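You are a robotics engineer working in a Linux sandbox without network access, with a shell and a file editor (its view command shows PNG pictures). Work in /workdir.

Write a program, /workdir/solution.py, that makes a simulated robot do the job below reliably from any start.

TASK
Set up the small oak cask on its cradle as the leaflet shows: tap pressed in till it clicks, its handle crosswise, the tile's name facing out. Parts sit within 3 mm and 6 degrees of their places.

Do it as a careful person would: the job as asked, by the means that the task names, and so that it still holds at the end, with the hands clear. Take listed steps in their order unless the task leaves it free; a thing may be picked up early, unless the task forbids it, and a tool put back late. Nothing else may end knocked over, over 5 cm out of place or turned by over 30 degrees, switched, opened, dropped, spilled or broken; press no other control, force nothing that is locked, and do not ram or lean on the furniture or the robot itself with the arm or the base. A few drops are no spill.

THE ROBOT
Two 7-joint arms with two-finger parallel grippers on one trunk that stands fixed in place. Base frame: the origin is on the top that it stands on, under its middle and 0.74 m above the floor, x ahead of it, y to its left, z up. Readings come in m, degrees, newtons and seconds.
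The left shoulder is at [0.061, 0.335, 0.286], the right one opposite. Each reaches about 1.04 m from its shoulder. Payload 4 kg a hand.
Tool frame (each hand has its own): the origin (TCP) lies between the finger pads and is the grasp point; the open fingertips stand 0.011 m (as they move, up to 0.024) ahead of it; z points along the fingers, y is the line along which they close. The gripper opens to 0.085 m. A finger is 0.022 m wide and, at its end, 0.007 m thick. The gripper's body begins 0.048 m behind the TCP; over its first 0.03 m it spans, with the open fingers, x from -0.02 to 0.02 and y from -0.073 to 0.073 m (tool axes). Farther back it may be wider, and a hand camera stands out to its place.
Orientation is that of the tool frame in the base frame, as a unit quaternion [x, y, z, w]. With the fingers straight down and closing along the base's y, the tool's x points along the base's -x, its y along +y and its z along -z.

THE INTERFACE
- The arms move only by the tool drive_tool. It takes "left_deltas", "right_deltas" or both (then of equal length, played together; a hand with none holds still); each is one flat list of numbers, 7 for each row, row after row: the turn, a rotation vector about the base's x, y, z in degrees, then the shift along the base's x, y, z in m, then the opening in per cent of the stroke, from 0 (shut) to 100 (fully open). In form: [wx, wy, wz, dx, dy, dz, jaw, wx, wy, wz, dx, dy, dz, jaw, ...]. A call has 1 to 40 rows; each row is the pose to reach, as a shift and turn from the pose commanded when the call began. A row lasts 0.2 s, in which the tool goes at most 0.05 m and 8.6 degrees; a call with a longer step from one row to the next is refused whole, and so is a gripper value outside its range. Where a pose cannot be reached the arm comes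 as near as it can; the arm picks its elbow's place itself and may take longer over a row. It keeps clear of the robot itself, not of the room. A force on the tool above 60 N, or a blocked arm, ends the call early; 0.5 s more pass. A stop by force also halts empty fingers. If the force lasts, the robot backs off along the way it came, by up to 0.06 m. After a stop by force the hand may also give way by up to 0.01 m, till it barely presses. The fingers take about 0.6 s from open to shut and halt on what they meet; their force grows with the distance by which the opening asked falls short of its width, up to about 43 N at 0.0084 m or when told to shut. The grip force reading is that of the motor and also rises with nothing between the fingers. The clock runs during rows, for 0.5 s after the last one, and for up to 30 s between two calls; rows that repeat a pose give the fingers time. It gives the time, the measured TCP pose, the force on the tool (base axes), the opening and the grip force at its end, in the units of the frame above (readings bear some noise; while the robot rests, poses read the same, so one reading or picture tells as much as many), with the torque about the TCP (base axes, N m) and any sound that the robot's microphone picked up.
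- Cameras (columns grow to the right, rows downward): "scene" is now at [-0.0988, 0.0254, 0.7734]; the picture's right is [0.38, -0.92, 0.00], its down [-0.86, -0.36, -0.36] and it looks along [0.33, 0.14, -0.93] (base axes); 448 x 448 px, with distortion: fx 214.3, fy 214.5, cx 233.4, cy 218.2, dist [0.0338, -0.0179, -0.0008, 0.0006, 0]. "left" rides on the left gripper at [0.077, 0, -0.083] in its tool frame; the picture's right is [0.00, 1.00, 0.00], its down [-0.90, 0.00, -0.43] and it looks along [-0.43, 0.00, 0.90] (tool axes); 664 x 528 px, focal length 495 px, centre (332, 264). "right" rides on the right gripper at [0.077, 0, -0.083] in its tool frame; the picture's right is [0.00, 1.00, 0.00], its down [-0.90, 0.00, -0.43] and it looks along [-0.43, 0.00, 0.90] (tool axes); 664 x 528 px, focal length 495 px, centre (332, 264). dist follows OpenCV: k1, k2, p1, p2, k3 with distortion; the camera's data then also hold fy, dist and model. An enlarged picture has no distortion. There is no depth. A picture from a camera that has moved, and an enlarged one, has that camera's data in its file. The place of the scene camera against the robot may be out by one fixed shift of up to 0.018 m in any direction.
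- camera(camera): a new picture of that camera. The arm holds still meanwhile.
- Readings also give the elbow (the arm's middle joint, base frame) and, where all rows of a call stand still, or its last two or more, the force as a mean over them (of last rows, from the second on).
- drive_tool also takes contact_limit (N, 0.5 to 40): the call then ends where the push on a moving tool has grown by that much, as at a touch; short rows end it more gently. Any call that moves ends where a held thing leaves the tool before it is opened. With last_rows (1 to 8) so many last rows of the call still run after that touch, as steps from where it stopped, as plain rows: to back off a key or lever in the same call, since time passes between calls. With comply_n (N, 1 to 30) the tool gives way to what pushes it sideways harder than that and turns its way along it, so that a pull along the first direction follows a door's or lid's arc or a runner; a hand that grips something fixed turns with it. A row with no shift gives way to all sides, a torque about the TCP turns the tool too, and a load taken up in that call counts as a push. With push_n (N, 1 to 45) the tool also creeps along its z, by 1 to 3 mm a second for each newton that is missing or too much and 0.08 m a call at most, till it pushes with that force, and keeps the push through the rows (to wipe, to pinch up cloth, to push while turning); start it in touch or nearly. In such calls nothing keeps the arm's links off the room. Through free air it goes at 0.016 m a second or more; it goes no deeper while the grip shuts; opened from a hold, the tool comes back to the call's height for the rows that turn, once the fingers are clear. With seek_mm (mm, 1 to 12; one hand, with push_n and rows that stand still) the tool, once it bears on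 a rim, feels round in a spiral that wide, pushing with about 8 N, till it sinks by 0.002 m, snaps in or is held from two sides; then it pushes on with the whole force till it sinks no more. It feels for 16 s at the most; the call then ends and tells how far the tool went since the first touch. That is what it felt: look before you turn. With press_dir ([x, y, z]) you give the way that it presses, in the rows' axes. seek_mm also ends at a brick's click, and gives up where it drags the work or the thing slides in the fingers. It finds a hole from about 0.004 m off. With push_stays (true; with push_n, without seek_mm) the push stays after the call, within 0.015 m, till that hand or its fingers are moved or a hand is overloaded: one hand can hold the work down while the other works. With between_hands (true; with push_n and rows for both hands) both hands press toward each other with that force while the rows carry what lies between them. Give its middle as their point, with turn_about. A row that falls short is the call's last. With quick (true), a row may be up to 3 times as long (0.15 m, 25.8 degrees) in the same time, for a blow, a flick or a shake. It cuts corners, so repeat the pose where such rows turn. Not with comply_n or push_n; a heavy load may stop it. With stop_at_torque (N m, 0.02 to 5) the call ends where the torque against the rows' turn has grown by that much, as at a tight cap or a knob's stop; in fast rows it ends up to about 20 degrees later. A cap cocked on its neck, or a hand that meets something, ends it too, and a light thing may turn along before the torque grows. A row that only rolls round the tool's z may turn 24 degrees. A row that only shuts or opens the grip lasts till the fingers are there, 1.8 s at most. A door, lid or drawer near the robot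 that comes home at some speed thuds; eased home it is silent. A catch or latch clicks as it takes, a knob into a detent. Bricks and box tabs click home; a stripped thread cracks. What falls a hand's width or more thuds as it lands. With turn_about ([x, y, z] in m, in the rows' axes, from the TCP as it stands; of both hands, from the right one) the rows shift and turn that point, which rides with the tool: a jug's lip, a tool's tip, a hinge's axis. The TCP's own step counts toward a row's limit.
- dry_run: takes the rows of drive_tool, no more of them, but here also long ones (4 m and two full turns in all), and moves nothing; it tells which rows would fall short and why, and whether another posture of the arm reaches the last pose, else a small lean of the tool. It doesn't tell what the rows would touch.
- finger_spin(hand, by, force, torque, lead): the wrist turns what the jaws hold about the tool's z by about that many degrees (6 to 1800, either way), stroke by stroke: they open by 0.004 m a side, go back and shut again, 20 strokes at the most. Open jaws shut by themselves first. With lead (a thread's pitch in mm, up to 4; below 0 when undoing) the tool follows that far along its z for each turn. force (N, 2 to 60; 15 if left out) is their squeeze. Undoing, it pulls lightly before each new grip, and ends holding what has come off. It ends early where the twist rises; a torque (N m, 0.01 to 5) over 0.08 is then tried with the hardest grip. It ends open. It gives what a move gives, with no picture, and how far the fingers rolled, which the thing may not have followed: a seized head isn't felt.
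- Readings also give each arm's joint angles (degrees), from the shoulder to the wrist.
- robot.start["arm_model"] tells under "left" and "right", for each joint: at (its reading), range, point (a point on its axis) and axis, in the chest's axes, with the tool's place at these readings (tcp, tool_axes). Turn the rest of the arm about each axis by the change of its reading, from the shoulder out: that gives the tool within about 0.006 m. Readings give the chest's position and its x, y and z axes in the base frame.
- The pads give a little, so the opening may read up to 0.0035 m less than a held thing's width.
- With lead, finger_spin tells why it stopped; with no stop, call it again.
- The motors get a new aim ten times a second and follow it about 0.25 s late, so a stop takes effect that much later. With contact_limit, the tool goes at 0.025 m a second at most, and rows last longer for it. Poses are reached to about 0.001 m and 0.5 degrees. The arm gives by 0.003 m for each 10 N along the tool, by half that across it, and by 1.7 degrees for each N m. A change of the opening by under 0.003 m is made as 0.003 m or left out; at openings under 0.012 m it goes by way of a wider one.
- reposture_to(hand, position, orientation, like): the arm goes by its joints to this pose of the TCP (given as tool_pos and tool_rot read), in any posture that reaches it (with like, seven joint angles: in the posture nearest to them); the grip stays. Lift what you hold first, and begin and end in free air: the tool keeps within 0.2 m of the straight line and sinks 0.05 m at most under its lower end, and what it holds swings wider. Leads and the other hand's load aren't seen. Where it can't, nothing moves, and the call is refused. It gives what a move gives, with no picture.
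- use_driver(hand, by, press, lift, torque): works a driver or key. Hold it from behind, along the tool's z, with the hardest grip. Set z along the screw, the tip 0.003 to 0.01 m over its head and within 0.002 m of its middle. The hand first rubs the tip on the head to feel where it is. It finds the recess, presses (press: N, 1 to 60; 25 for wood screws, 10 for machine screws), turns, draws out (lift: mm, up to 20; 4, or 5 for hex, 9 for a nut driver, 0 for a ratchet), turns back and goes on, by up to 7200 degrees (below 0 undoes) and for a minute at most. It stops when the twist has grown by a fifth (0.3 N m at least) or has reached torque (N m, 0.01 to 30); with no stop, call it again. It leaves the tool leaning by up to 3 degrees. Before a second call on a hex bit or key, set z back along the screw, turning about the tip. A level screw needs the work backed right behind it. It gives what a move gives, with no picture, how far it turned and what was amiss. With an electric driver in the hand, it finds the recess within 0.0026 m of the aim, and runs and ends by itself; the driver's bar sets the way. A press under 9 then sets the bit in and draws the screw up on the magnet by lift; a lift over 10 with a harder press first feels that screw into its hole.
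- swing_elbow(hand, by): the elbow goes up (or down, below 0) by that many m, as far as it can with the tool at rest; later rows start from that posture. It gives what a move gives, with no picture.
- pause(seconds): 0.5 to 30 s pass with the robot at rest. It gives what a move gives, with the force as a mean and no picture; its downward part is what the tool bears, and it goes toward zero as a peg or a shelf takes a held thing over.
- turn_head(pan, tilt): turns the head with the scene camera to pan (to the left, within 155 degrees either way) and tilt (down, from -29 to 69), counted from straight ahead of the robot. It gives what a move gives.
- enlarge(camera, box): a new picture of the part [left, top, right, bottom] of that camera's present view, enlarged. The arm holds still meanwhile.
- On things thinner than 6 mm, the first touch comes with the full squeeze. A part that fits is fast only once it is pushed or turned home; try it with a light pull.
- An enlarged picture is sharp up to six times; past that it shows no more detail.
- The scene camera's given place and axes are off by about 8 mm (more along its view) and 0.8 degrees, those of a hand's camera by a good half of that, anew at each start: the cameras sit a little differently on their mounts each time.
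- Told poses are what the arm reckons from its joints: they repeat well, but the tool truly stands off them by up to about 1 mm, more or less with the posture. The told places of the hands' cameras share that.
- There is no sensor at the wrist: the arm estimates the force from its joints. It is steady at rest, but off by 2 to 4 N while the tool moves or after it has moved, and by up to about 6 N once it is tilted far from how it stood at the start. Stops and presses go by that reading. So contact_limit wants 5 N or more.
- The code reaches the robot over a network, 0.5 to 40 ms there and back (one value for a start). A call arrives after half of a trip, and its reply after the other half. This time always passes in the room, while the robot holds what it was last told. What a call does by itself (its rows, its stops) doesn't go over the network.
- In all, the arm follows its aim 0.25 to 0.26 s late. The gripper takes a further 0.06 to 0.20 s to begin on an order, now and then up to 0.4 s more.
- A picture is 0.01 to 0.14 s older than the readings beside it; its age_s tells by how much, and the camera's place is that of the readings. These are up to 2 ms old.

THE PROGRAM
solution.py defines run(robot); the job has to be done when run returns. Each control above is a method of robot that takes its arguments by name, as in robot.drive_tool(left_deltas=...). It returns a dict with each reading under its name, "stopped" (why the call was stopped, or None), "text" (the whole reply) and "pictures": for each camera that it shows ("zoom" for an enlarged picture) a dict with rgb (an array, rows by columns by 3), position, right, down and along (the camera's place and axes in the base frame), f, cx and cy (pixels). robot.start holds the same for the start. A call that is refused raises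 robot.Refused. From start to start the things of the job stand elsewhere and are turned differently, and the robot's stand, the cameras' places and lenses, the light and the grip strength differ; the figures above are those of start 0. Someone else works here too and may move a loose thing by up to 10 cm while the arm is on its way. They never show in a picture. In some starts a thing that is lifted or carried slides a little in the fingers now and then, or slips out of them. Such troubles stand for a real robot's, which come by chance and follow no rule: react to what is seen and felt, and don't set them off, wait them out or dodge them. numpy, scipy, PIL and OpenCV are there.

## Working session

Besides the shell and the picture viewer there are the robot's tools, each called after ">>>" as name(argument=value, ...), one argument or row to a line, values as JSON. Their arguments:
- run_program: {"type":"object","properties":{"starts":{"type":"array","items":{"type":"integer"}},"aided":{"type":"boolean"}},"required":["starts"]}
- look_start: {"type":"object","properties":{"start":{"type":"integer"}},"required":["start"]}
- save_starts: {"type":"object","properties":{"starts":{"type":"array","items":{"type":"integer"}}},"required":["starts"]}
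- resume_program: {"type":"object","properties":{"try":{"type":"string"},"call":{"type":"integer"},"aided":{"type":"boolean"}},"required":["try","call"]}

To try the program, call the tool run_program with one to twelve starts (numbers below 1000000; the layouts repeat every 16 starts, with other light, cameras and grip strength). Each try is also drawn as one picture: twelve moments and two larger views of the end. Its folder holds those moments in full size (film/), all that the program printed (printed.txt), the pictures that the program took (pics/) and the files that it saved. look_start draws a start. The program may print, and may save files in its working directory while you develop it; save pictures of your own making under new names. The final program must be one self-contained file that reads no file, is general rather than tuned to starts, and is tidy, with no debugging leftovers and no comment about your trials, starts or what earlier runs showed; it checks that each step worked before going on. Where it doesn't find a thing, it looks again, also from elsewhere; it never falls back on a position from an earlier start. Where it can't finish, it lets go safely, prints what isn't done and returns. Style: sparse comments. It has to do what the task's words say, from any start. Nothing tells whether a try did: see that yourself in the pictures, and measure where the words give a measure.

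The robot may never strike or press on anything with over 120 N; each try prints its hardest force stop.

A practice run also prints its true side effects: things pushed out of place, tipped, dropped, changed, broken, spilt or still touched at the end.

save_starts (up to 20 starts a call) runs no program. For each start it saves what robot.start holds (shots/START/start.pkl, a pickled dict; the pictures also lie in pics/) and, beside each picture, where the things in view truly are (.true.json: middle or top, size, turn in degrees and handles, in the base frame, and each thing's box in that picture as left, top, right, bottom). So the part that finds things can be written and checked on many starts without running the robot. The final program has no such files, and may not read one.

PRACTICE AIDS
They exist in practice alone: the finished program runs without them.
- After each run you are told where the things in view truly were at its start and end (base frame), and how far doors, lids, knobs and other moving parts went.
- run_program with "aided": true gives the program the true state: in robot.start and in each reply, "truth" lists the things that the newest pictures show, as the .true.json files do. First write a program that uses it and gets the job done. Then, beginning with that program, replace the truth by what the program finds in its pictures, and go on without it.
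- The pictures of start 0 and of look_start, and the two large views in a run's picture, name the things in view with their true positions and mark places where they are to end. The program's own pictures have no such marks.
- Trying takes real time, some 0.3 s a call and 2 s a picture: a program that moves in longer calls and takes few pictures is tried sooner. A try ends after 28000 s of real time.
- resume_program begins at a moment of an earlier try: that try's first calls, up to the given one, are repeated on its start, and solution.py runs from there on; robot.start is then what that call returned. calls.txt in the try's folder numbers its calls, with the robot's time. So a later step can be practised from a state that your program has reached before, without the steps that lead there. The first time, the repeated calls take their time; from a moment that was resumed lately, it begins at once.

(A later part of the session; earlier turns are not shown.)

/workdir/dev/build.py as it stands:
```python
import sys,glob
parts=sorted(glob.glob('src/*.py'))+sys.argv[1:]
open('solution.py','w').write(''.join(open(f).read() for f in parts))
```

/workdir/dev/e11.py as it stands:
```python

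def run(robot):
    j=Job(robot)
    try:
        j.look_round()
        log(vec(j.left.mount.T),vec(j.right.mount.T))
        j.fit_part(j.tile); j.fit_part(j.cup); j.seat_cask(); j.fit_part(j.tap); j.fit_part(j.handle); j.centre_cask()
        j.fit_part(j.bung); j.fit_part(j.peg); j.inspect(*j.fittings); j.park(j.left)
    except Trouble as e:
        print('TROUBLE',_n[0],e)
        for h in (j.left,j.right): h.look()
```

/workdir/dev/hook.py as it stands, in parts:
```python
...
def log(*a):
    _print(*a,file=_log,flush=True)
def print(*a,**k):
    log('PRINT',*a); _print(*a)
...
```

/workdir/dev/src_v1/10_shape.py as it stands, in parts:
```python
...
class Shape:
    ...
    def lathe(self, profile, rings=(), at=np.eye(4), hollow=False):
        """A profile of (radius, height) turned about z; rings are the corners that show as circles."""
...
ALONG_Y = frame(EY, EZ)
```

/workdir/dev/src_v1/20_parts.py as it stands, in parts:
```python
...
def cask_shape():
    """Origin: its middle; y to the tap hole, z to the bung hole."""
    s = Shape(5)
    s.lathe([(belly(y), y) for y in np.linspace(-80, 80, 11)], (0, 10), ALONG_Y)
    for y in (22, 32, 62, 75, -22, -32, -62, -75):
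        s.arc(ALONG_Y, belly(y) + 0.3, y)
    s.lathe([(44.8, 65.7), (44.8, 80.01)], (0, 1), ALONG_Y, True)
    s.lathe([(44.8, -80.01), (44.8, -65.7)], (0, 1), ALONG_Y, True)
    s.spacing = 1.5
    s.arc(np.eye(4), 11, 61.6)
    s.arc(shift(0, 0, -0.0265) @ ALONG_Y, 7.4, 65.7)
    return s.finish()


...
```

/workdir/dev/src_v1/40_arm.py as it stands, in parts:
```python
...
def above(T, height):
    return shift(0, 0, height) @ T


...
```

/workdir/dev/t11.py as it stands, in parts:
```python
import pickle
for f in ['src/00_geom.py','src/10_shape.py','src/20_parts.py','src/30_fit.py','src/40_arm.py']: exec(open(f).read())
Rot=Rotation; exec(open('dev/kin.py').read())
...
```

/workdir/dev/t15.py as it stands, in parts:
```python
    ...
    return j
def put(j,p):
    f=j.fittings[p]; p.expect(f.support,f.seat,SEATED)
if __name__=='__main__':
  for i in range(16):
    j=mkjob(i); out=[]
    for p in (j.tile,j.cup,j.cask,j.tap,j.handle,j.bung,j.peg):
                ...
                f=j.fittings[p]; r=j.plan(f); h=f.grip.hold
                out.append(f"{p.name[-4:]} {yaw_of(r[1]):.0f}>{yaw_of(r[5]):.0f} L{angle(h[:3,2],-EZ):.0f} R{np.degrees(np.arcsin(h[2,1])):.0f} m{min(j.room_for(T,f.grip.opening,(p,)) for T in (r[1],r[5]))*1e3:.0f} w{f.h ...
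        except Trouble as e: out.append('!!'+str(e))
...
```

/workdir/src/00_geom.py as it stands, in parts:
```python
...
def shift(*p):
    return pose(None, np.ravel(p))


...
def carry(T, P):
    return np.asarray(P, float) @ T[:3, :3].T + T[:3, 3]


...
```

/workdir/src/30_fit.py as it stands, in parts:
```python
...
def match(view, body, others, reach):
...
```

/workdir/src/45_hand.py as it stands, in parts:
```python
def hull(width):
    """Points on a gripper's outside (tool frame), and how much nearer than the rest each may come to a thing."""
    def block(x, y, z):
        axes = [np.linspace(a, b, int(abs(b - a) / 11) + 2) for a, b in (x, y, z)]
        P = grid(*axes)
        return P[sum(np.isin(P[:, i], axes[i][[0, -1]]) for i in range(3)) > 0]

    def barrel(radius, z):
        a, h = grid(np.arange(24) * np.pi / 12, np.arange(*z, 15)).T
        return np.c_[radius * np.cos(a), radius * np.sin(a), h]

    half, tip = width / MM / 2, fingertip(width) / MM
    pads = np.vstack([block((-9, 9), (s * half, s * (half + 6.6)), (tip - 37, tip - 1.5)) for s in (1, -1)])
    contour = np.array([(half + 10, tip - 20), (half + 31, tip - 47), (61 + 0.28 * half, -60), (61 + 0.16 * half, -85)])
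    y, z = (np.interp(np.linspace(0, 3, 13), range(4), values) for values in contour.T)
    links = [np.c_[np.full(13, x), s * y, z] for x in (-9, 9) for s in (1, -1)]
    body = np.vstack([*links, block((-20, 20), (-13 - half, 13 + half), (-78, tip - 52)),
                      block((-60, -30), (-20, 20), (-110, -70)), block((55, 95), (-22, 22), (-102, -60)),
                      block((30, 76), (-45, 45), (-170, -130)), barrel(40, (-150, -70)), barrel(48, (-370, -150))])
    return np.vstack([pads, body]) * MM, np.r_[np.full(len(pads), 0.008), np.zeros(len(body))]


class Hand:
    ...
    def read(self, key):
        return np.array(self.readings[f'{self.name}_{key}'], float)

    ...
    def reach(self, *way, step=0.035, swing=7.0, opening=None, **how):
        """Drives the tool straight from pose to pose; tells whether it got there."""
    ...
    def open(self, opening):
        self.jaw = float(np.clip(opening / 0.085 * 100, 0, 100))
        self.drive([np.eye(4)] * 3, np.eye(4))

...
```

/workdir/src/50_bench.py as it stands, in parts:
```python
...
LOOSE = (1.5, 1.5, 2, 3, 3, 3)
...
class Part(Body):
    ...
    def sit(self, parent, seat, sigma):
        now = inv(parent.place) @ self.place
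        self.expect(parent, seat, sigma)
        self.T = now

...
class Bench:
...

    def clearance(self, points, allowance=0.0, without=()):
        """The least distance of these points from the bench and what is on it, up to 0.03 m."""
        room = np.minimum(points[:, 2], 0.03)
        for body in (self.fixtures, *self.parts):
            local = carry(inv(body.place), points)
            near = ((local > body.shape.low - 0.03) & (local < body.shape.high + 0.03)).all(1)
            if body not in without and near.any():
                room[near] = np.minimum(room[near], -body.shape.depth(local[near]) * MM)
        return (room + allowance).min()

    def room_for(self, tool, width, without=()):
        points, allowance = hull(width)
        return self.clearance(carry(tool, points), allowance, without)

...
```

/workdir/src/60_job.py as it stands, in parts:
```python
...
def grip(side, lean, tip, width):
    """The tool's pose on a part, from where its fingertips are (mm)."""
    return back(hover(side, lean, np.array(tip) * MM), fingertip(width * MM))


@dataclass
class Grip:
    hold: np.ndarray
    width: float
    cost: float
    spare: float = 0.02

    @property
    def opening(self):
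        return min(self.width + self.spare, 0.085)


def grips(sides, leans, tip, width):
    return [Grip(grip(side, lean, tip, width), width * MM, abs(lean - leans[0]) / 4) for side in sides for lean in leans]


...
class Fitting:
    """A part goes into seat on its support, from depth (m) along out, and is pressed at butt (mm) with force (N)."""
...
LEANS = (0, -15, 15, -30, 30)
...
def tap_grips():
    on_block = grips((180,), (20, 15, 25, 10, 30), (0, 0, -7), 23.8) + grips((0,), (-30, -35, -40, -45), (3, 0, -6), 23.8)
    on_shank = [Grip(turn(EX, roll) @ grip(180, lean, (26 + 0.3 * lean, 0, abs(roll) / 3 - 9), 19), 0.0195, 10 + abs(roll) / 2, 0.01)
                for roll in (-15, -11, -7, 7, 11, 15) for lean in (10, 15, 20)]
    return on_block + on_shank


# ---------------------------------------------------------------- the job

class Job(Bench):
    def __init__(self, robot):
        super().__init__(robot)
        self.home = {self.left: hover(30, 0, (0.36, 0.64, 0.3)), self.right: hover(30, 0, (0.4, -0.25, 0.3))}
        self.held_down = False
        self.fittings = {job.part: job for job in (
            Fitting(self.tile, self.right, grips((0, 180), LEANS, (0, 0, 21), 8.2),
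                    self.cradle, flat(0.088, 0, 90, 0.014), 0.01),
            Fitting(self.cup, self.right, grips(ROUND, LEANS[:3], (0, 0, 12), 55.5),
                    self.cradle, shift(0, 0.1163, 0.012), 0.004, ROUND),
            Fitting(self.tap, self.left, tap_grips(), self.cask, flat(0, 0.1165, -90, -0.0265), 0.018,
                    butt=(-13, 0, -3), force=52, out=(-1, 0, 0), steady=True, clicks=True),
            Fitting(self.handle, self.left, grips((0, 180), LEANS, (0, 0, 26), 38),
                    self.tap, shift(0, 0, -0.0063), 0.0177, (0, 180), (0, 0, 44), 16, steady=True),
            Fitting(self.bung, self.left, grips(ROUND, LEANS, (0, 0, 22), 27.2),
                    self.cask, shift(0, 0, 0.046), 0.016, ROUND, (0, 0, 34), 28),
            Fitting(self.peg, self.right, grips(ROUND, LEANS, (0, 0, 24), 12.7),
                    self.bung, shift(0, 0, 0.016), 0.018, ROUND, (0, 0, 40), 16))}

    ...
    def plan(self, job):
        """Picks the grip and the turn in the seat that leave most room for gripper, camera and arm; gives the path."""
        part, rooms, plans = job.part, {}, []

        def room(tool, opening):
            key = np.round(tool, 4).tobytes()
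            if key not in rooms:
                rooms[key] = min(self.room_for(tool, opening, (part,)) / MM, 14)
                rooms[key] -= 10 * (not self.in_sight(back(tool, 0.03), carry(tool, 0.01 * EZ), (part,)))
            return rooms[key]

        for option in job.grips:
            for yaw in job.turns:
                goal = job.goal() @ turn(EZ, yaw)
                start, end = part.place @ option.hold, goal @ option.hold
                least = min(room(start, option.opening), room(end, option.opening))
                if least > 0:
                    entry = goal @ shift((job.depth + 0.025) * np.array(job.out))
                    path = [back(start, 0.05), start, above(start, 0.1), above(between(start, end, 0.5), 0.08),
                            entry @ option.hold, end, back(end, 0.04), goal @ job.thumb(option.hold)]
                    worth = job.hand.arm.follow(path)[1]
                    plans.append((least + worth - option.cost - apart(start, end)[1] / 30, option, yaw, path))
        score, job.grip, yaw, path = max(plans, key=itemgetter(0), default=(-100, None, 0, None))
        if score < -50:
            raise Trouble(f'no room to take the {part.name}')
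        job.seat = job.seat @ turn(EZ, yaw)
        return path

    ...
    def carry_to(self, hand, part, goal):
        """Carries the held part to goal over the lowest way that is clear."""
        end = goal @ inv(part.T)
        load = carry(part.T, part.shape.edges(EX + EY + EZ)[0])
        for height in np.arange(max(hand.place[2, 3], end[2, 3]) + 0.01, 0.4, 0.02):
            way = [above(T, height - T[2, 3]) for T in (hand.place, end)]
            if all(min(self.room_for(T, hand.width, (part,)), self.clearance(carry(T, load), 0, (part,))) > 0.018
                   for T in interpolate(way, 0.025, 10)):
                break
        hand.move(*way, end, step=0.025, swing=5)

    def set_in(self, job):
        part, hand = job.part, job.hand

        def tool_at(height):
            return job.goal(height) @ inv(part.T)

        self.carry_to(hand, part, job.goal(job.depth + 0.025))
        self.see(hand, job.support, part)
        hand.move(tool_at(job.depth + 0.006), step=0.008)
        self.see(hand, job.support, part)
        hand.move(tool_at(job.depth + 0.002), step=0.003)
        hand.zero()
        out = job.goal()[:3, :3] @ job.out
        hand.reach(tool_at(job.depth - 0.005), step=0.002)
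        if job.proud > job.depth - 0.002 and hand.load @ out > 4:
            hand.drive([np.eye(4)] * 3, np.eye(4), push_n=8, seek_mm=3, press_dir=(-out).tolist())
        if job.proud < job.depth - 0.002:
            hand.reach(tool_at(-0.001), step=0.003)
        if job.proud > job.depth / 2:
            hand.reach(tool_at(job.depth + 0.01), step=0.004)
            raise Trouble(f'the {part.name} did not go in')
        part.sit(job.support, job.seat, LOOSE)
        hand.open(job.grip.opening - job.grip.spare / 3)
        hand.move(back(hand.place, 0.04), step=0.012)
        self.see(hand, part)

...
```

```bash
cd /workdir && python3 - <<'E'
s=open('src/45_hand.py').read()
s=s.replace('''and how much nearer than the rest each may come to a thing."""''','''and how many times each one's distance from a thing counts."""''')
s=s.replace("np.r_[np.full(len(pads), 0.008), np.zeros(len(body))]","np.r_[np.full(len(pads), 3), np.ones(len(body))]")
open('src/45_hand.py','w').write(s)
s=open('src/50_bench.py').read()
s=s.replace("def clearance(self, points, allowance=0.0, without=()):","def clearance(self, points, without=(), weights=1):").replace("(room + allowance).min()","(room * weights).min()")
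s=s.replace("""points, allowance = hull(width)
        return self.clearance(carry(tool, points), allowance, without)""","""points, weights = hull(width)
        return self.clearance(carry(tool, points), without, weights)""")
open('src/50_bench.py','w').write(s)
s=open('src/60_job.py').read()
s=s.replace("self.clearance(carry(T, load), 0, (part,))","self.clearance(carry(T, load), (part,))")
s=s.replace('''class Grip:
    hold: np.ndarray
    width: float
    cost: float
    spare: float = 0.02
''','''class Grip:
    """The tool's pose on a part; the jaws open by spare beyond its width, and let go of it short of its seat."""
    hold: np.ndarray
    width: float
    cost: float
    spare: float = 0.02
    short: float = 0.0
''')
s=s.replace('''    return on_block + on_shank
''','''    return on_block + on_shank


def handle_grips():
    on_faces = [Grip(grip(side, lean, (0, 0, 30), 10), 0.01, 15 + abs(lean) / 4, 0.008, 0.008)
                for side in (90, 270) for lean in LEANS]
    return grips((0, 180), LEANS, (0, 0, 26), 38) + on_faces
''').replace("Fitting(self.handle, self.left, grips((0, 180), LEANS, (0, 0, 26), 38),\n                    self.tap, shift(0, 0, -0.0063), 0.0177, (0, 180), (0, 0, 44), 16, steady=True)",
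"Fitting(self.handle, self.left, handle_grips(), self.tap, shift(0, 0, -0.0063), 0.0177,\n                    (0, 180), (0, 0, 44), 16, steady=True)")
s=s.replace("start, end = part.place @ option.hold, goal @ option.hold","start, end = part.place @ option.hold, above(goal, option.short) @ option.hold")
s=s.replace("hand.reach(tool_at(-0.001), step=0.003)","hand.reach(tool_at(job.grip.short - 0.001), step=0.003)")
s=s.replace("""        part.sit(job.support, job.seat, LOOSE)
""","""        part.sit(job.support, job.seat, LOOSE)
        part.T = above(part.T, -job.grip.short)
""").replace("if job.proud > job.depth / 2:","if job.proud > 0.6 * job.depth:")
open('src/60_job.py','w').write(s)
s=open('dev/t15.py').read()
s=s.replace("m{min(j.room_for(T,f.grip.opening,(p,)) for T in (r[1],r[5]))*1e3:.0f}","{raw(j,r[1],f.grip.opening,p)} {raw(j,r[5],f.grip.opening,p)}")
s=s.replace("def put(","def raw(j,T,w,p):\n    P,W=hull(w); P=carry(T,P); return '%.0f/%.0f'%tuple(j.clearance(P[m],(p,))*1e3 for m in (W>1,W==1))\ndef put(")
s=s.replace("  for i in range(16):\n","  for i in map(int,sys.argv[1:]):\n")
open('dev/t15.py','w').write(s)
E
nproc; for k in "0 1 2 3" "4 5 6 7" "8 9 10 11" "12 13 14 15"; do OMP_NUM_THREADS=1 python3 dev/t15.py $k > "dev/o_${k// /_}.txt" & done; wait; cat dev/o_*.txt | sort -n; rm dev/o_*.txt
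```

```text
2
0 tile 103>90 13/27 13/16 w3 | cup 65>60 L15 16/21 17/30 w15 | cask 40 room 8 w 6 | tap 111>94 L21 R-15 2/19 0/0 w10 | ndle 17>-0 L15 15/20 20/0 w15 | bung 47>60 L15 13/30 10/29 w15 |  peg 103>90 15/25 8/27 w15
1 tile 58>90 L15 11/29 11/5 w14 | cup 62>60 18/30 19/23 w15 | cask 10 room 16 w 10 | tap 110>90 L20 6/20 29/21 w15 | ndle 110>90 16/30 17/16 w15 | bung 110>120 16/30 12/30 w15 |  peg 58>60 15/30 8/27 w15
2 tile 127>90 13/22 13/16 w15 | cup -98>-90 18/30 19/20 w15 | cask 10 room 18 w 11 | tap 111>90 L20 6/20 29/21 w15 | ndle 111>90 16/30 17/16 w15 | bung 111>120 16/30 12/30 w15 |  peg 7>-0 15/16 8/27 w15
3 tile 73>90 13/30 13/16 w15 | cup 111>120 18/30 19/23 w15 | cask 10 room 13 w 4 | tap -84>-90 L30 5/15 27/20 w12 | ndle 96>90 L15 14/30 17/28 w13 | bung 66>60 L15 13/30 10/29 w15 |  peg 103>90 15/30 8/27 w15
4 tile 76>90 L15 11/29 11/5 w15 | cup 127>120 18/17 19/23 w15 | cask 15 room 23 w 10 | tap -73>-90 L30 5/15 27/20 w6 | ndle 107>90 16/30 17/16 w10 | bung 107>120 16/30 12/30 w15 |  peg 76>90 15/30 8/27 w15
5 tile -79>-90 13/30 13/16 w8 | cup 98>90 18/22 19/30 w15 | cask 35 room 9 w 10 | tap -61>-90 L35 4/11 28/26 w-2 | ndle 119>90 L30 11/26 17/27 w3 | bung 29>30 L15 13/30 8/27 w15 |  peg 101>90 15/30 8/27 w15
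6 tile 114>90 L15 11/25 11/5 w11 | cup 128>120 18/29 19/23 w15 | cask 25 room 18 w 6 | tap 61>90 L20 6/20 29/21 w0 | ndle 61>90 L15 14/30 17/28 w6 | bung 61>60 16/30 12/30 w15 |  peg 84>90 L15 13/19 6/24 w15
7 tile -92>-90 13/30 13/16 w11 | cup 69>60 18/30 19/23 w15 | cask 15 room 8 w 9 | tap -53>-90 L45 3/2 29/30 w-0 | ndle 37>-0 L15 15/20 20/0 w14 | bung 67>60 L15 13/30 10/29 w15 |  peg 118>120 15/30 8/27 w15
8 tile 74>90 L30 8/22 8/4 w15 | cup 106>120 18/30 19/23 w15 | cask 15 room 5 w 2 | tap 132>94 L21 R-15 2/19 0/0 w11 | ndle 128>90 L15 14/30 17/1 w8 | bung 38>30 L15 13/30 8/27 w15 |  peg 104>90 L15 13/24 6/24 w15
9 tile 86>90 L15 11/15 11/5 w15 | cup -53>-60 18/26 19/20 w15 | cask 30 room 11 w 4 | tap 115>90 L15 7/23 29/17 w1 | ndle 115>90 16/30 17/16 w14 | bung -95>-90 16/30 13/30 w15 |  peg 116>120 15/24 8/27 w15
10 tile 110>90 L30 8/12 8/4 w7 | cup 103>90 18/30 19/30 w15 | cask 10 room 18 w 8 | tap -55>-90 L40 3/6 29/29 w-2 | ndle -55>90 L15 14/30 17/28 w4 | bung 35>30 L15 13/30 8/27 w15 |  peg 80>90 L15 13/25 6/24 w15
11 tile 96>90 13/29 13/16 w10 | cup 96>90 18/19 19/30 w12 | cask 30 room 22 w 4 | tap -71>-90 L30 5/15 27/20 w14 | ndle 109>90 16/30 17/16 w9 | bung 109>120 16/30 12/30 w15 |  peg 156>150 15/21 8/27 w15
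12 tile -65>-90 L15 11/29 11/5 w9 | cup 124>120 18/30 19/23 w15 | cask 30 room 18 w 10 | tap 59>90 L20 6/20 29/21 w0 | ndle 59>90 16/30 17/16 w9 | bung 59>60 16/30 12/30 w15 |  peg 85>90 L15 13/26 6/24 w15
13 tile 67>90 L15 11/29 11/5 w15 | cup 102>90 18/30 19/30 w15 | cask 30 room 12 w 8 | tap 95>90 L15 7/23 29/17 w1 | ndle 95>90 16/30 17/16 w3 | bung 95>90 16/30 13/30 w12 |  peg 67>60 15/15 8/27 w15
14 tile 84>90 L15 11/17 11/5 w15 | cup -63>-60 18/26 19/20 w15 | cask 50 room 13 w 5 | tap -69>-90 L30 5/15 27/20 w-0 | ndle 111>90 L15 14/30 17/28 w6 | bung 51>60 L15 13/30 10/29 w15 |  peg 144>150 15/16 8/27 w15
15 tile 95>90 13/26 13/16 w11 | cup 67>60 18/19 19/23 w12 | cask 55 room 7 w 3 | tap -110>-90 L30 5/15 27/20 w12 | ndle 70>90 16/30 17/16 w9 | bung 70>60 16/30 12/30 w15 |  peg 155>150 15/17 8/27 w15
```

```bash
cd /workdir && python3 - <<'E'
s=open('src/20_parts.py').read()
s=s.replace("s.lathe([(44.8, 65.7), (44.8, 80.01)], (0, 1), ALONG_Y, True)","s.lathe([(44.8, 65.7), (44.8, 80), (44.8, 120)], (0, 1), ALONG_Y, True)")
s=s.replace("s.lathe([(44.8, -80.01), (44.8, -65.7)], (0, 1), ALONG_Y, True)","s.lathe([(44.8, -120), (44.8, -80), (44.8, -65.7)], (1, 2), ALONG_Y, True)")
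open('src/20_parts.py','w').write(s)
E
for k in "0 7" "8 10"; do OMP_NUM_THREADS=1 python3 dev/t15.py $k & done; wait; python3 dev/build.py dev/hook.py dev/e11.py
```

```text
0 tile 103>90 13/27 13/16 w3 | cup 65>60 L15 16/21 17/30 w15 | cask 40 room 8 w 6 | tap 112>95 L25 R-15 1/17 5/4 w9 | ndle 17>-0 L15 15/20 20/0 w15 | bung 47>60 L15 13/30 10/29 w15 |  peg 103>90 15/25 8/27 w15
7 tile -92>-90 13/30 13/16 w11 | cup 69>60 18/30 19/23 w15 | cask 15 room 8 w 9 | tap -53>-90 L45 3/2 29/30 w-0 | ndle 37>-0 L15 15/20 20/0 w14 | bung 67>60 L15 13/30 10/29 w15 |  peg 118>120 15/30 8/27 w15
8 tile 74>90 L30 8/22 8/4 w15 | cup 106>120 18/30 19/23 w15 | cask 15 room 5 w 2 | tap 132>94 L21 R-15 2/19 7/1 w11 | ndle 128>90 L15 14/30 17/1 w8 | bung 38>30 L15 13/30 8/27 w15 |  peg 104>90 L15 13/24 6/24 w15
10 tile 110>90 L30 8/12 8/4 w7 | cup 103>90 18/30 19/30 w15 | cask 10 room 18 w 8 | tap -55>-90 L40 3/6 29/29 w-2 | ndle -55>90 L15 14/30 17/28 w4 | bung 35>30 L15 13/30 8/27 w15 |  peg 80>90 L15 13/25 6/24 w15
```

>>> run_program(
  starts=[0,2,3,7],
)

```text
start 0: the program ran to its end; ended at 223 s after 111 calls; force stops 0; side effects: wc cask is still touched; picture: runs/018_start0/film.png
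truly, at the start (base frame, m): cask cradle middle [0.256, 0.152, 0.042], turned 90.0 degrees; name tile middle [0.155, -0.102, 0.034], turned 103.0 degrees; drip cup middle [0.268, -0.156, 0.015], turned 95.0 degrees; small oak cask middle [0.086, 0.16, 0.074], turned 174.0 degrees; tap handle middle [0.243, 0.448, 0.032], turned 107.0 degrees; cask bung middle [0.227, 0.5, 0.031], turned 107.0 degrees; wooden tap middle [0.268, 0.369, 0.028], turned -163.0 degrees; tap holder middle [0.249, 0.429, 0.012], turned 107.0 degrees; tile holder middle [0.148, -0.073, 0.012], turned 103.0 degrees; cask chock middle [0.086, 0.16, 0.02], turned 84.0 degrees
truly, at the end (base frame, m): cask cradle middle [0.257, 0.153, 0.042], turned 90.0 degrees; name tile middle [0.324, 0.12, 0.034], turned 90.0 degrees; drip cup middle [0.235, 0.236, 0.027], turned 95.0 degrees; small oak cask middle [0.236, 0.122, 0.118], turned -180.0 degrees; tap handle middle [0.243, 0.448, 0.032], turned 107.0 degrees; cask bung middle [0.227, 0.5, 0.031], turned 107.0 degrees; wooden tap middle [0.235, 0.211, 0.085], turned -180.0 degrees; tap holder middle [0.249, 0.429, 0.012], turned 107.0 degrees; cask chock middle [0.086, 0.159, 0.02], turned 84.0 degrees; tile holder middle [0.148, -0.073, 0.012], turned 103.0 degrees; cask leaflet middle [-0.117, 0.309, 0.133], turned 90.0 degrees
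TROUBLE 109 no room to take the handle

start 2: the program ran to its end; ended at 95 s after 33 calls; force stops 0; side effects: wc tile is still touched; picture: runs/018_start2/film.png
truly, at the start (base frame, m): cask cradle middle [0.356, 0.202, 0.042], turned 90.0 degrees; name tile middle [0.161, -0.066, 0.034], turned 127.0 degrees; drip cup middle [0.385, 0.01, 0.015], turned 82.0 degrees; small oak cask middle [0.132, 0.156, 0.074], turned -147.0 degrees; tap handle middle [0.267, 0.537, 0.032], turned 111.0 degrees; cask bung middle [0.247, 0.588, 0.031], turned 111.0 degrees; wooden tap middle [0.297, 0.46, 0.028], turned -159.0 degrees; tap holder middle [0.274, 0.518, 0.012], turned 111.0 degrees; tile holder middle [0.142, -0.042, 0.012], turned 127.0 degrees; cask chock middle [0.132, 0.156, 0.02], turned 123.0 degrees
truly, at the end (base frame, m): cask cradle middle [0.358, 0.199, 0.042], turned 88.0 degrees; name tile middle [0.424, 0.165, 0.039], turned 89.0 degrees; drip cup middle [0.385, 0.01, 0.015], turned 82.0 degrees; small oak cask middle [0.132, 0.156, 0.074], turned -147.0 degrees; tap handle middle [0.267, 0.537, 0.032], turned 111.0 degrees; cask bung middle [0.247, 0.588, 0.031], turned 111.0 degrees; wooden tap middle [0.297, 0.46, 0.028], turned -159.0 degrees; cask chock middle [0.132, 0.156, 0.02], turned 123.0 degrees; tap holder middle [0.274, 0.518, 0.012], turned 111.0 degrees; tile holder middle [0.142, -0.042, 0.012], turned 127.0 degrees
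TROUBLE 31 the tile did not go in

start 3: the program ran to its end; ended at 239 s after 119 calls; force stops 0; side effects: wc cask is still touched; picture: runs/018_start3/film.png
truly, at the start (base frame, m): cask cradle middle [0.356, 0.202, 0.042], turned 90.0 degrees; name tile middle [0.201, -0.064, 0.034], turned 73.0 degrees; drip cup middle [0.34, -0.105, 0.015], turned 111.0 degrees; small oak cask middle [0.164, 0.154, 0.074], turned -173.0 degrees; tap handle middle [0.196, 0.491, 0.032], turned 96.0 degrees; cask bung middle [0.19, 0.546, 0.031], turned 96.0 degrees; vent peg middle [0.223, 0.008, 0.033], turned 73.0 degrees; wooden tap middle [0.204, 0.409, 0.028], turned -174.0 degrees; tap holder middle [0.198, 0.472, 0.012], turned 96.0 degrees; tile holder middle [0.21, -0.035, 0.012], turned 73.0 degrees; cask chock middle [0.164, 0.154, 0.02], turned 97.0 degrees
truly, at the end (base frame, m): cask cradle middle [0.357, 0.202, 0.042], turned 90.0 degrees; name tile middle [0.423, 0.17, 0.034], turned 90.0 degrees; drip cup middle [0.336, 0.285, 0.027], turned 115.0 degrees; small oak cask middle [0.336, 0.166, 0.118], turned -180.0 degrees; tap handle middle [0.195, 0.491, 0.032], turned 96.0 degrees; cask bung middle [0.19, 0.546, 0.031], turned 96.0 degrees; wooden tap middle [0.336, 0.254, 0.083], turned -180.0 degrees; tap holder middle [0.197, 0.471, 0.012], turned 95.0 degrees; cask chock middle [0.165, 0.153, 0.02], turned 96.0 degrees; cask leaflet middle [-0.1, 0.302, 0.133], turned 90.0 degrees
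TROUBLE 117 the tap does not sit right

start 7: the program ran to its end; ended at 230 s after 113 calls; force stops 0; side effects: wc cask is still touched; picture: runs/018_start7/film.png
truly, at the start (base frame, m): cask cradle middle [0.256, 0.202, 0.042], turned 90.0 degrees; name tile middle [0.167, -0.083, 0.034], turned 88.0 degrees; drip cup middle [0.304, -0.044, 0.015], turned 69.0 degrees; small oak cask middle [0.053, 0.16, 0.074], turned -159.0 degrees; tap handle middle [0.198, 0.466, 0.032], turned 127.0 degrees; cask bung middle [0.165, 0.51, 0.031], turned 127.0 degrees; vent peg middle [0.169, -0.008, 0.033], turned 88.0 degrees; wooden tap middle [0.248, 0.4, 0.028], turned -143.0 degrees; tap holder middle [0.21, 0.45, 0.012], turned 127.0 degrees; tile holder middle [0.168, -0.053, 0.012], turned 88.0 degrees
truly, at the end (base frame, m): cask cradle middle [0.256, 0.202, 0.042], turned 90.0 degrees; name tile middle [0.324, 0.17, 0.034], turned 90.0 degrees; drip cup middle [0.235, 0.286, 0.027], turned 71.0 degrees; small oak cask middle [0.235, 0.172, 0.118], turned -180.0 degrees; tap handle middle [0.199, 0.466, 0.032], turned 127.0 degrees; vent peg middle [0.169, -0.008, 0.033], turned 88.0 degrees; wooden tap middle [0.235, 0.261, 0.085], turned -180.0 degrees; tap holder middle [0.211, 0.45, 0.012], turned 127.0 degrees; cask chock middle [0.054, 0.159, 0.02], turned 111.0 degrees; tile holder middle [0.168, -0.053, 0.012], turned 88.0 degrees; cask leaflet middle [-0.174, 0.332, 0.133], turned 88.0 degrees
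TROUBLE 111 no room to take the handle
```

```bash
cd /workdir && cat > dev/lg.py <<'E'
import sys,re
run=sys.argv[1]; a=int(sys.argv[2]) if len(sys.argv)>2 else 0; b=int(sys.argv[3]) if len(sys.argv)>3 else 9999
flags=sys.argv[4] if len(sys.argv)>4 else ''
n=0
for l in open(f'runs/{run}/log.txt'):
    m=re.match(r'\s*(\d+) (drive|repos|see|pause)',l)
    if m: n=int(m.group(1))
    if not a<=n<=b: continue
    if 'J' not in flags: l=re.sub(r'J \[[^]]*\]','',l)
    if 'c' not in flags and re.match(r'\s+(cradle|t\w+ holder) ',l): continue
    l=re.sub(r'(?<=\d)\.(?=[ \]])','',l); l=re.sub(r'\[ +','[',l); l=re.sub(r' +',' ',l).replace(', ',' ')
    l=re.sub(r'(\d\.\d)\d(?=[ \]])',lambda m:m.group(0) if l[m.end():].startswith(' moved') else m.group(1),l)
    if 's' not in flags: l=re.sub(r' slack.*','',l)
    print(l.rstrip()[:200])
E
python3 dev/lg.py 018_start2 14 33 c; echo; python3 dev/lg.py 018_start3 80 119
```

```text
 14 repos r [324.2 106.8 304.5] F [-1.6 -1.5 -2.4] [-2.1 -2.4 -0.2] w 85.3
[-0.4 -3.5 5.7 -0.5 0.2 0.1] [-1.1 -0.1 -9.2 0.1 0.1 -0.0]
== fit_part tile 15
== take tile 15
== plan tile 15
 plan: side 127.0 90.0 lean 0.0 roll 0.0
 16 repos r [161.1 -67.8 289.9] F [-1.7 -1.6 -2.4] [1.0 -0.9 -0.5] w 85.3
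 17 drive r [161.1 -67.5 108 ] F [-1.5 -1.6 -2.5] [-2.6 -2.0 0.3] w 85.3
18 see r
 tile holder 1.00 moved [0.7 -0.4 0 0 0 0.0]
 tile 0.97 moved [0.5 -0.4 0.1 -0.0 0.3 0.0] seat [-0.1 0.1 0.1 -0.0 0.3 -0.0]
 19 drive r [160 -66 93.3] F [-1.6 -1.6 -2.5] [-0.6 -0.9 1.0] w 28.8
 20 drive r [160.2 -65.7 57.6] F [-1.6 -1.7 -2.5] [-0.4 -1.2 0.4] w 28.8
21 see r
 tile holder 1.00 moved [0.0 0.1 0 0 0 0.0]
 tile 1.00 moved [-0.0 -0.1 0.0 -0.1 -0.0 0.0] seat [-0.1 -0.1 0.2 -0.2 0.3 -0.0]
 22 drive r [160.2 -65.7 57.5] F [-1.6 -1.7 -2.5] [-0.6 -1.2 0.5] w 8.0
 23 drive r [160.4 -66 82.2] F [-1.7 -1.6 -2.5] [-0.9 -2.2 -2.1] w 8.0
== set_in tile 23
 24 drive r [422 170 92] F [-1.5 -1.7 -2.4] [0.1 -1.4 1.0] w 8.0
25 see r
 cradle 0.77 moved [-0.2 0.4 0.0 0.0 -0.0 -0.1]
 tile 0.66 moved [-0.1 -0.4 -1 0.6 -0.5 -0.0] inhand [-0.1 -0.0 43.4]
 26 drive r [421.5 171.6 74.5] F [-1.6 -1.6 -2.5] [-1.0 -1.7 -0.9] w 8.0
27 see r
 cradle 0.68 moved [-0.1 0.1 0.0 0.0 -0.0 0.0]
 tile 0.76 moved [0.9 0.1 -0.4 -0.0 0.6 0.0] inhand [0.5 -0.0 44.1]
 28 drive r [421 170.6 70.8] F [-1.6 -1.6 -2.6] [-0.1 -2.5 -1.2] w 8.0
 29 drive r [422.5 170.2 68.6] F [-1.6 -1.7 -2.5] [-1.8 -2.8 5.6] w 8.0
 30 drive r [423.9 167.5 68.3] F [-1.7 -1.7 -2.4] [-1.3 3.7 7.1] w 8.0 the right tool went since the first touch: [0.0013 -0.0025 0.0]
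 31 drive r [422.7 165.1 73.2] F [-1.4 -1.7 -2.3] [1.8 -1.9 -0.3] w 8.0
!! TROUBLE in set_in the tile did not go in
!! TROUBLE in fit_part the tile did not go in
PRINT TROUBLE 31 the tile did not go in

 80 drive l [200.1 445.6 75.2] F [0.0 -0.7 -2.2] [8.0 4.9 -2.9] w 23.9
== hold_down 80
 81 drive r [338.7 47.5 157.3] F [0.0 -0.7 -2.2] [8.0 4.9 -2.9] w 64.0
 82 drive r [337.7 47.9 288.9] F [0.0 -0.7 -2.2] [8.1 2.9 -4.0] w 64.0
 83 repos r [335.1 125.3 290.1] F [-0.1 -0.7 -2.2] [2.4 -1.4 -1.9] w 64.0
 84 drive r [335.8 124.3 244.2] F [-0.1 -0.7 -2.2] [1.6 -0.8 1.6] w 64.0
85 see r
 cask 0.84 moved [-0.4 -0.0 0.6 -0.0 0.1 -0.1] seat [-0.2 1.8 -0 0.1 0.1 -0.0]
 86 drive r [335.3 135.9 194.2] F [-0.1 -0.7 -2.2] [2.5 -0.4 0.3] w 64.0
 87 drive r [334.9 136.2 187.1] F [-0.1 -0.8 -2.2] [0.5 -1.9 7.4] w 64.8
 88 drive r [335 136.3 186.4] F [-0.1 -0.7 -2.2] [-1.0 -4.4 19.6] w 65.9
 89 drive r [335 136.3 186.4] F [-0.1 -0.8 -2.2] [0.0 -4.3 33.0] w 65.9
 90 drive r [334.9 136.3 186.2] F [-0.1 -0.8 -2.3] [0.6 -3.6 39.4] w 66.3
 91 drive r [334.6 136.2 186 ] F [-0.1 -0.8 -2.3] [2.1 -1.9 43.2] w 66.3
== set_in tap 91
 92 drive l [333.8 338.6 106.4] F [0.4 -1.1 0.4] [1.9 -1.8 43.1] w 23.9
93 see l
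 cask 0.82 moved [0.2 1.1 -0.1 -0.0 -0.1 -0.0] seat [0.0 1.5 -0.1 0.1 -0.0 -0.0]
 tap 0.48 moved [1.1 -0.1 -1.4 -0.2 11.1 -0.1] inhand [1.4 -0.1 18.0]
 94 drive l [335.2 325.7 105.1] F [-0.9 -0.8 -0.5] [2.0 -2.0 43.1] w 23.9
95 see l
 cask 0.72 moved [0.0 -0.1 0.0 -0.0 0.0 -0.0] seat [0.1 1.4 -0.1 0.1 0.0 -0.0]
 tap 0.54 moved [-0.1 0.5 0.1 -0.1 3.9 -0.2] inhand [1.0 -0.2 18.0]
 96 drive l [334.5 322.5 103.7] F [0.3 2.3 -1.0] [1.9 -1.8 42.9] w 23.9
 97 drive l [335 322.1 104.4] F [-3.6 15.1 -0.6] [1.8 -2.3 43.5] w 23.9
 98 drive l [334.2 312.2 105.3] F [-0.6 1.0 -0.9] [1.0 -3.5 5.1] w 23.9 STOP stopped in row 3 (left hand): it sank and bears again or is held from two sides; the commanded pose is now the measured one
 99 drive l [335.8 305.1 104.7] F [-1.9 8.5 1.3] [-0.2 -1.3 6.0] w 23.9
 100 drive l [334.5 300.8 103.6] F [-0.8 -0.6 -0.9] [-0.1 -1.2 6.1] w 37.6
 101 drive l [335 329.5 131.9] F [0.0 -1.9 -2.5] [-0.1 -1.1 6.0] w 37.6
102 see l
 cask 0.11 moved [0.1 1.2 -0.0 -0.5 0.4 -0.0] seat [0.0 3.2 -0.1 -0.3 0.4 -0.0]
 tap 0.86 moved [1.4 -0.8 -8.6 -2.6 -5.6 -0.3] seat [-0.8 0.5 -6.8 -2.1 -5.4 -0.2]
== hold_down 102
 103 drive r [333.9 135.5 188 ] F [0.1 -1.9 -2.5] [-0.6 -4.7 18.2] w 65.2
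 104 drive r [333.9 135.5 188 ] F [0.1 -1.8 -2.5] [-0.4 -5.7 31.0] w 65.2
 105 drive r [333.7 135.4 187.8] F [0.0 -1.8 -2.5] [-0.6 -3.7 40.2] w 65.5
 106 drive r [333.5 135.4 187.6] F [0.1 -1.9 -2.5] [1.0 -1.4 42.1] w 65.5
== press_home tap 106
 107 drive l [335.4 342.5 130.1] F [-0.3 -2.0 -1.0] [1.0 -1.2 42.0] w 0.0
 108 drive l [335.4 327.5 104 ] F [-0.6 0.2 -0.2] [1.0 -1.2 41.9] w 0.0
 109 drive l [336.7 323.6 105.3] F [-0.7 6.2 -1.0] [1.0 -1.2 41.9] w 0.0
 110 drive l [336.8 323.3 105.4] [333.4 135.3 187.3] F [-0.4 10.7 0.1] [1.6 -0.7 43.1] w 0.0
 111 drive l [336.9 323.1 105.5] [333.3 135.2 187.2] F [-2.5 15.5 0.2] [2.2 -3.8 43.8] w 0.0
 112 drive l [336.7 319.7 107.3] [333.1 135.2 187 ] F [0.8 14.9 3.7] [0.1 -10.5 45.4] w 0.0
 113 drive l [338.8 315 105.5] [333 135.3 186.8] F [-0.3 18.8 -4.9] [1.7 -14.7 45.0] w 0.0 heard: snap
 114 drive l [336.4 315.7 104.5] [332.9 135 186.9] F [0.9 2.1 1.2] [3.5 -2.4 41.6] w 0.0
 115 drive l [334.9 341.3 129.7] F [0.3 -1.2 -2.1] [3.4 -2.2 41.5] w 0.0
 116 drive l [335.4 341.2 130.4] F [-0.1 -1.7 -0.7] [3.4 -2.0 41.5] w 43.5
117 see l
 cask 0.69 moved [0.4 -6.6 0.0 0.0 0.0 0.0] seat [0.1 -2.9 -0.0 -0.2 0.4 -0.0]
 tap 0.70 moved [6.6 -0.3 3.2 1.0 -0.8 0.3] seat [-1.1 -0.0 -3.0 -1.1 -6.4 0.0]
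!! TROUBLE in fit_part the tap does not sit right
PRINT TROUBLE 117 the tap does not sit right
```

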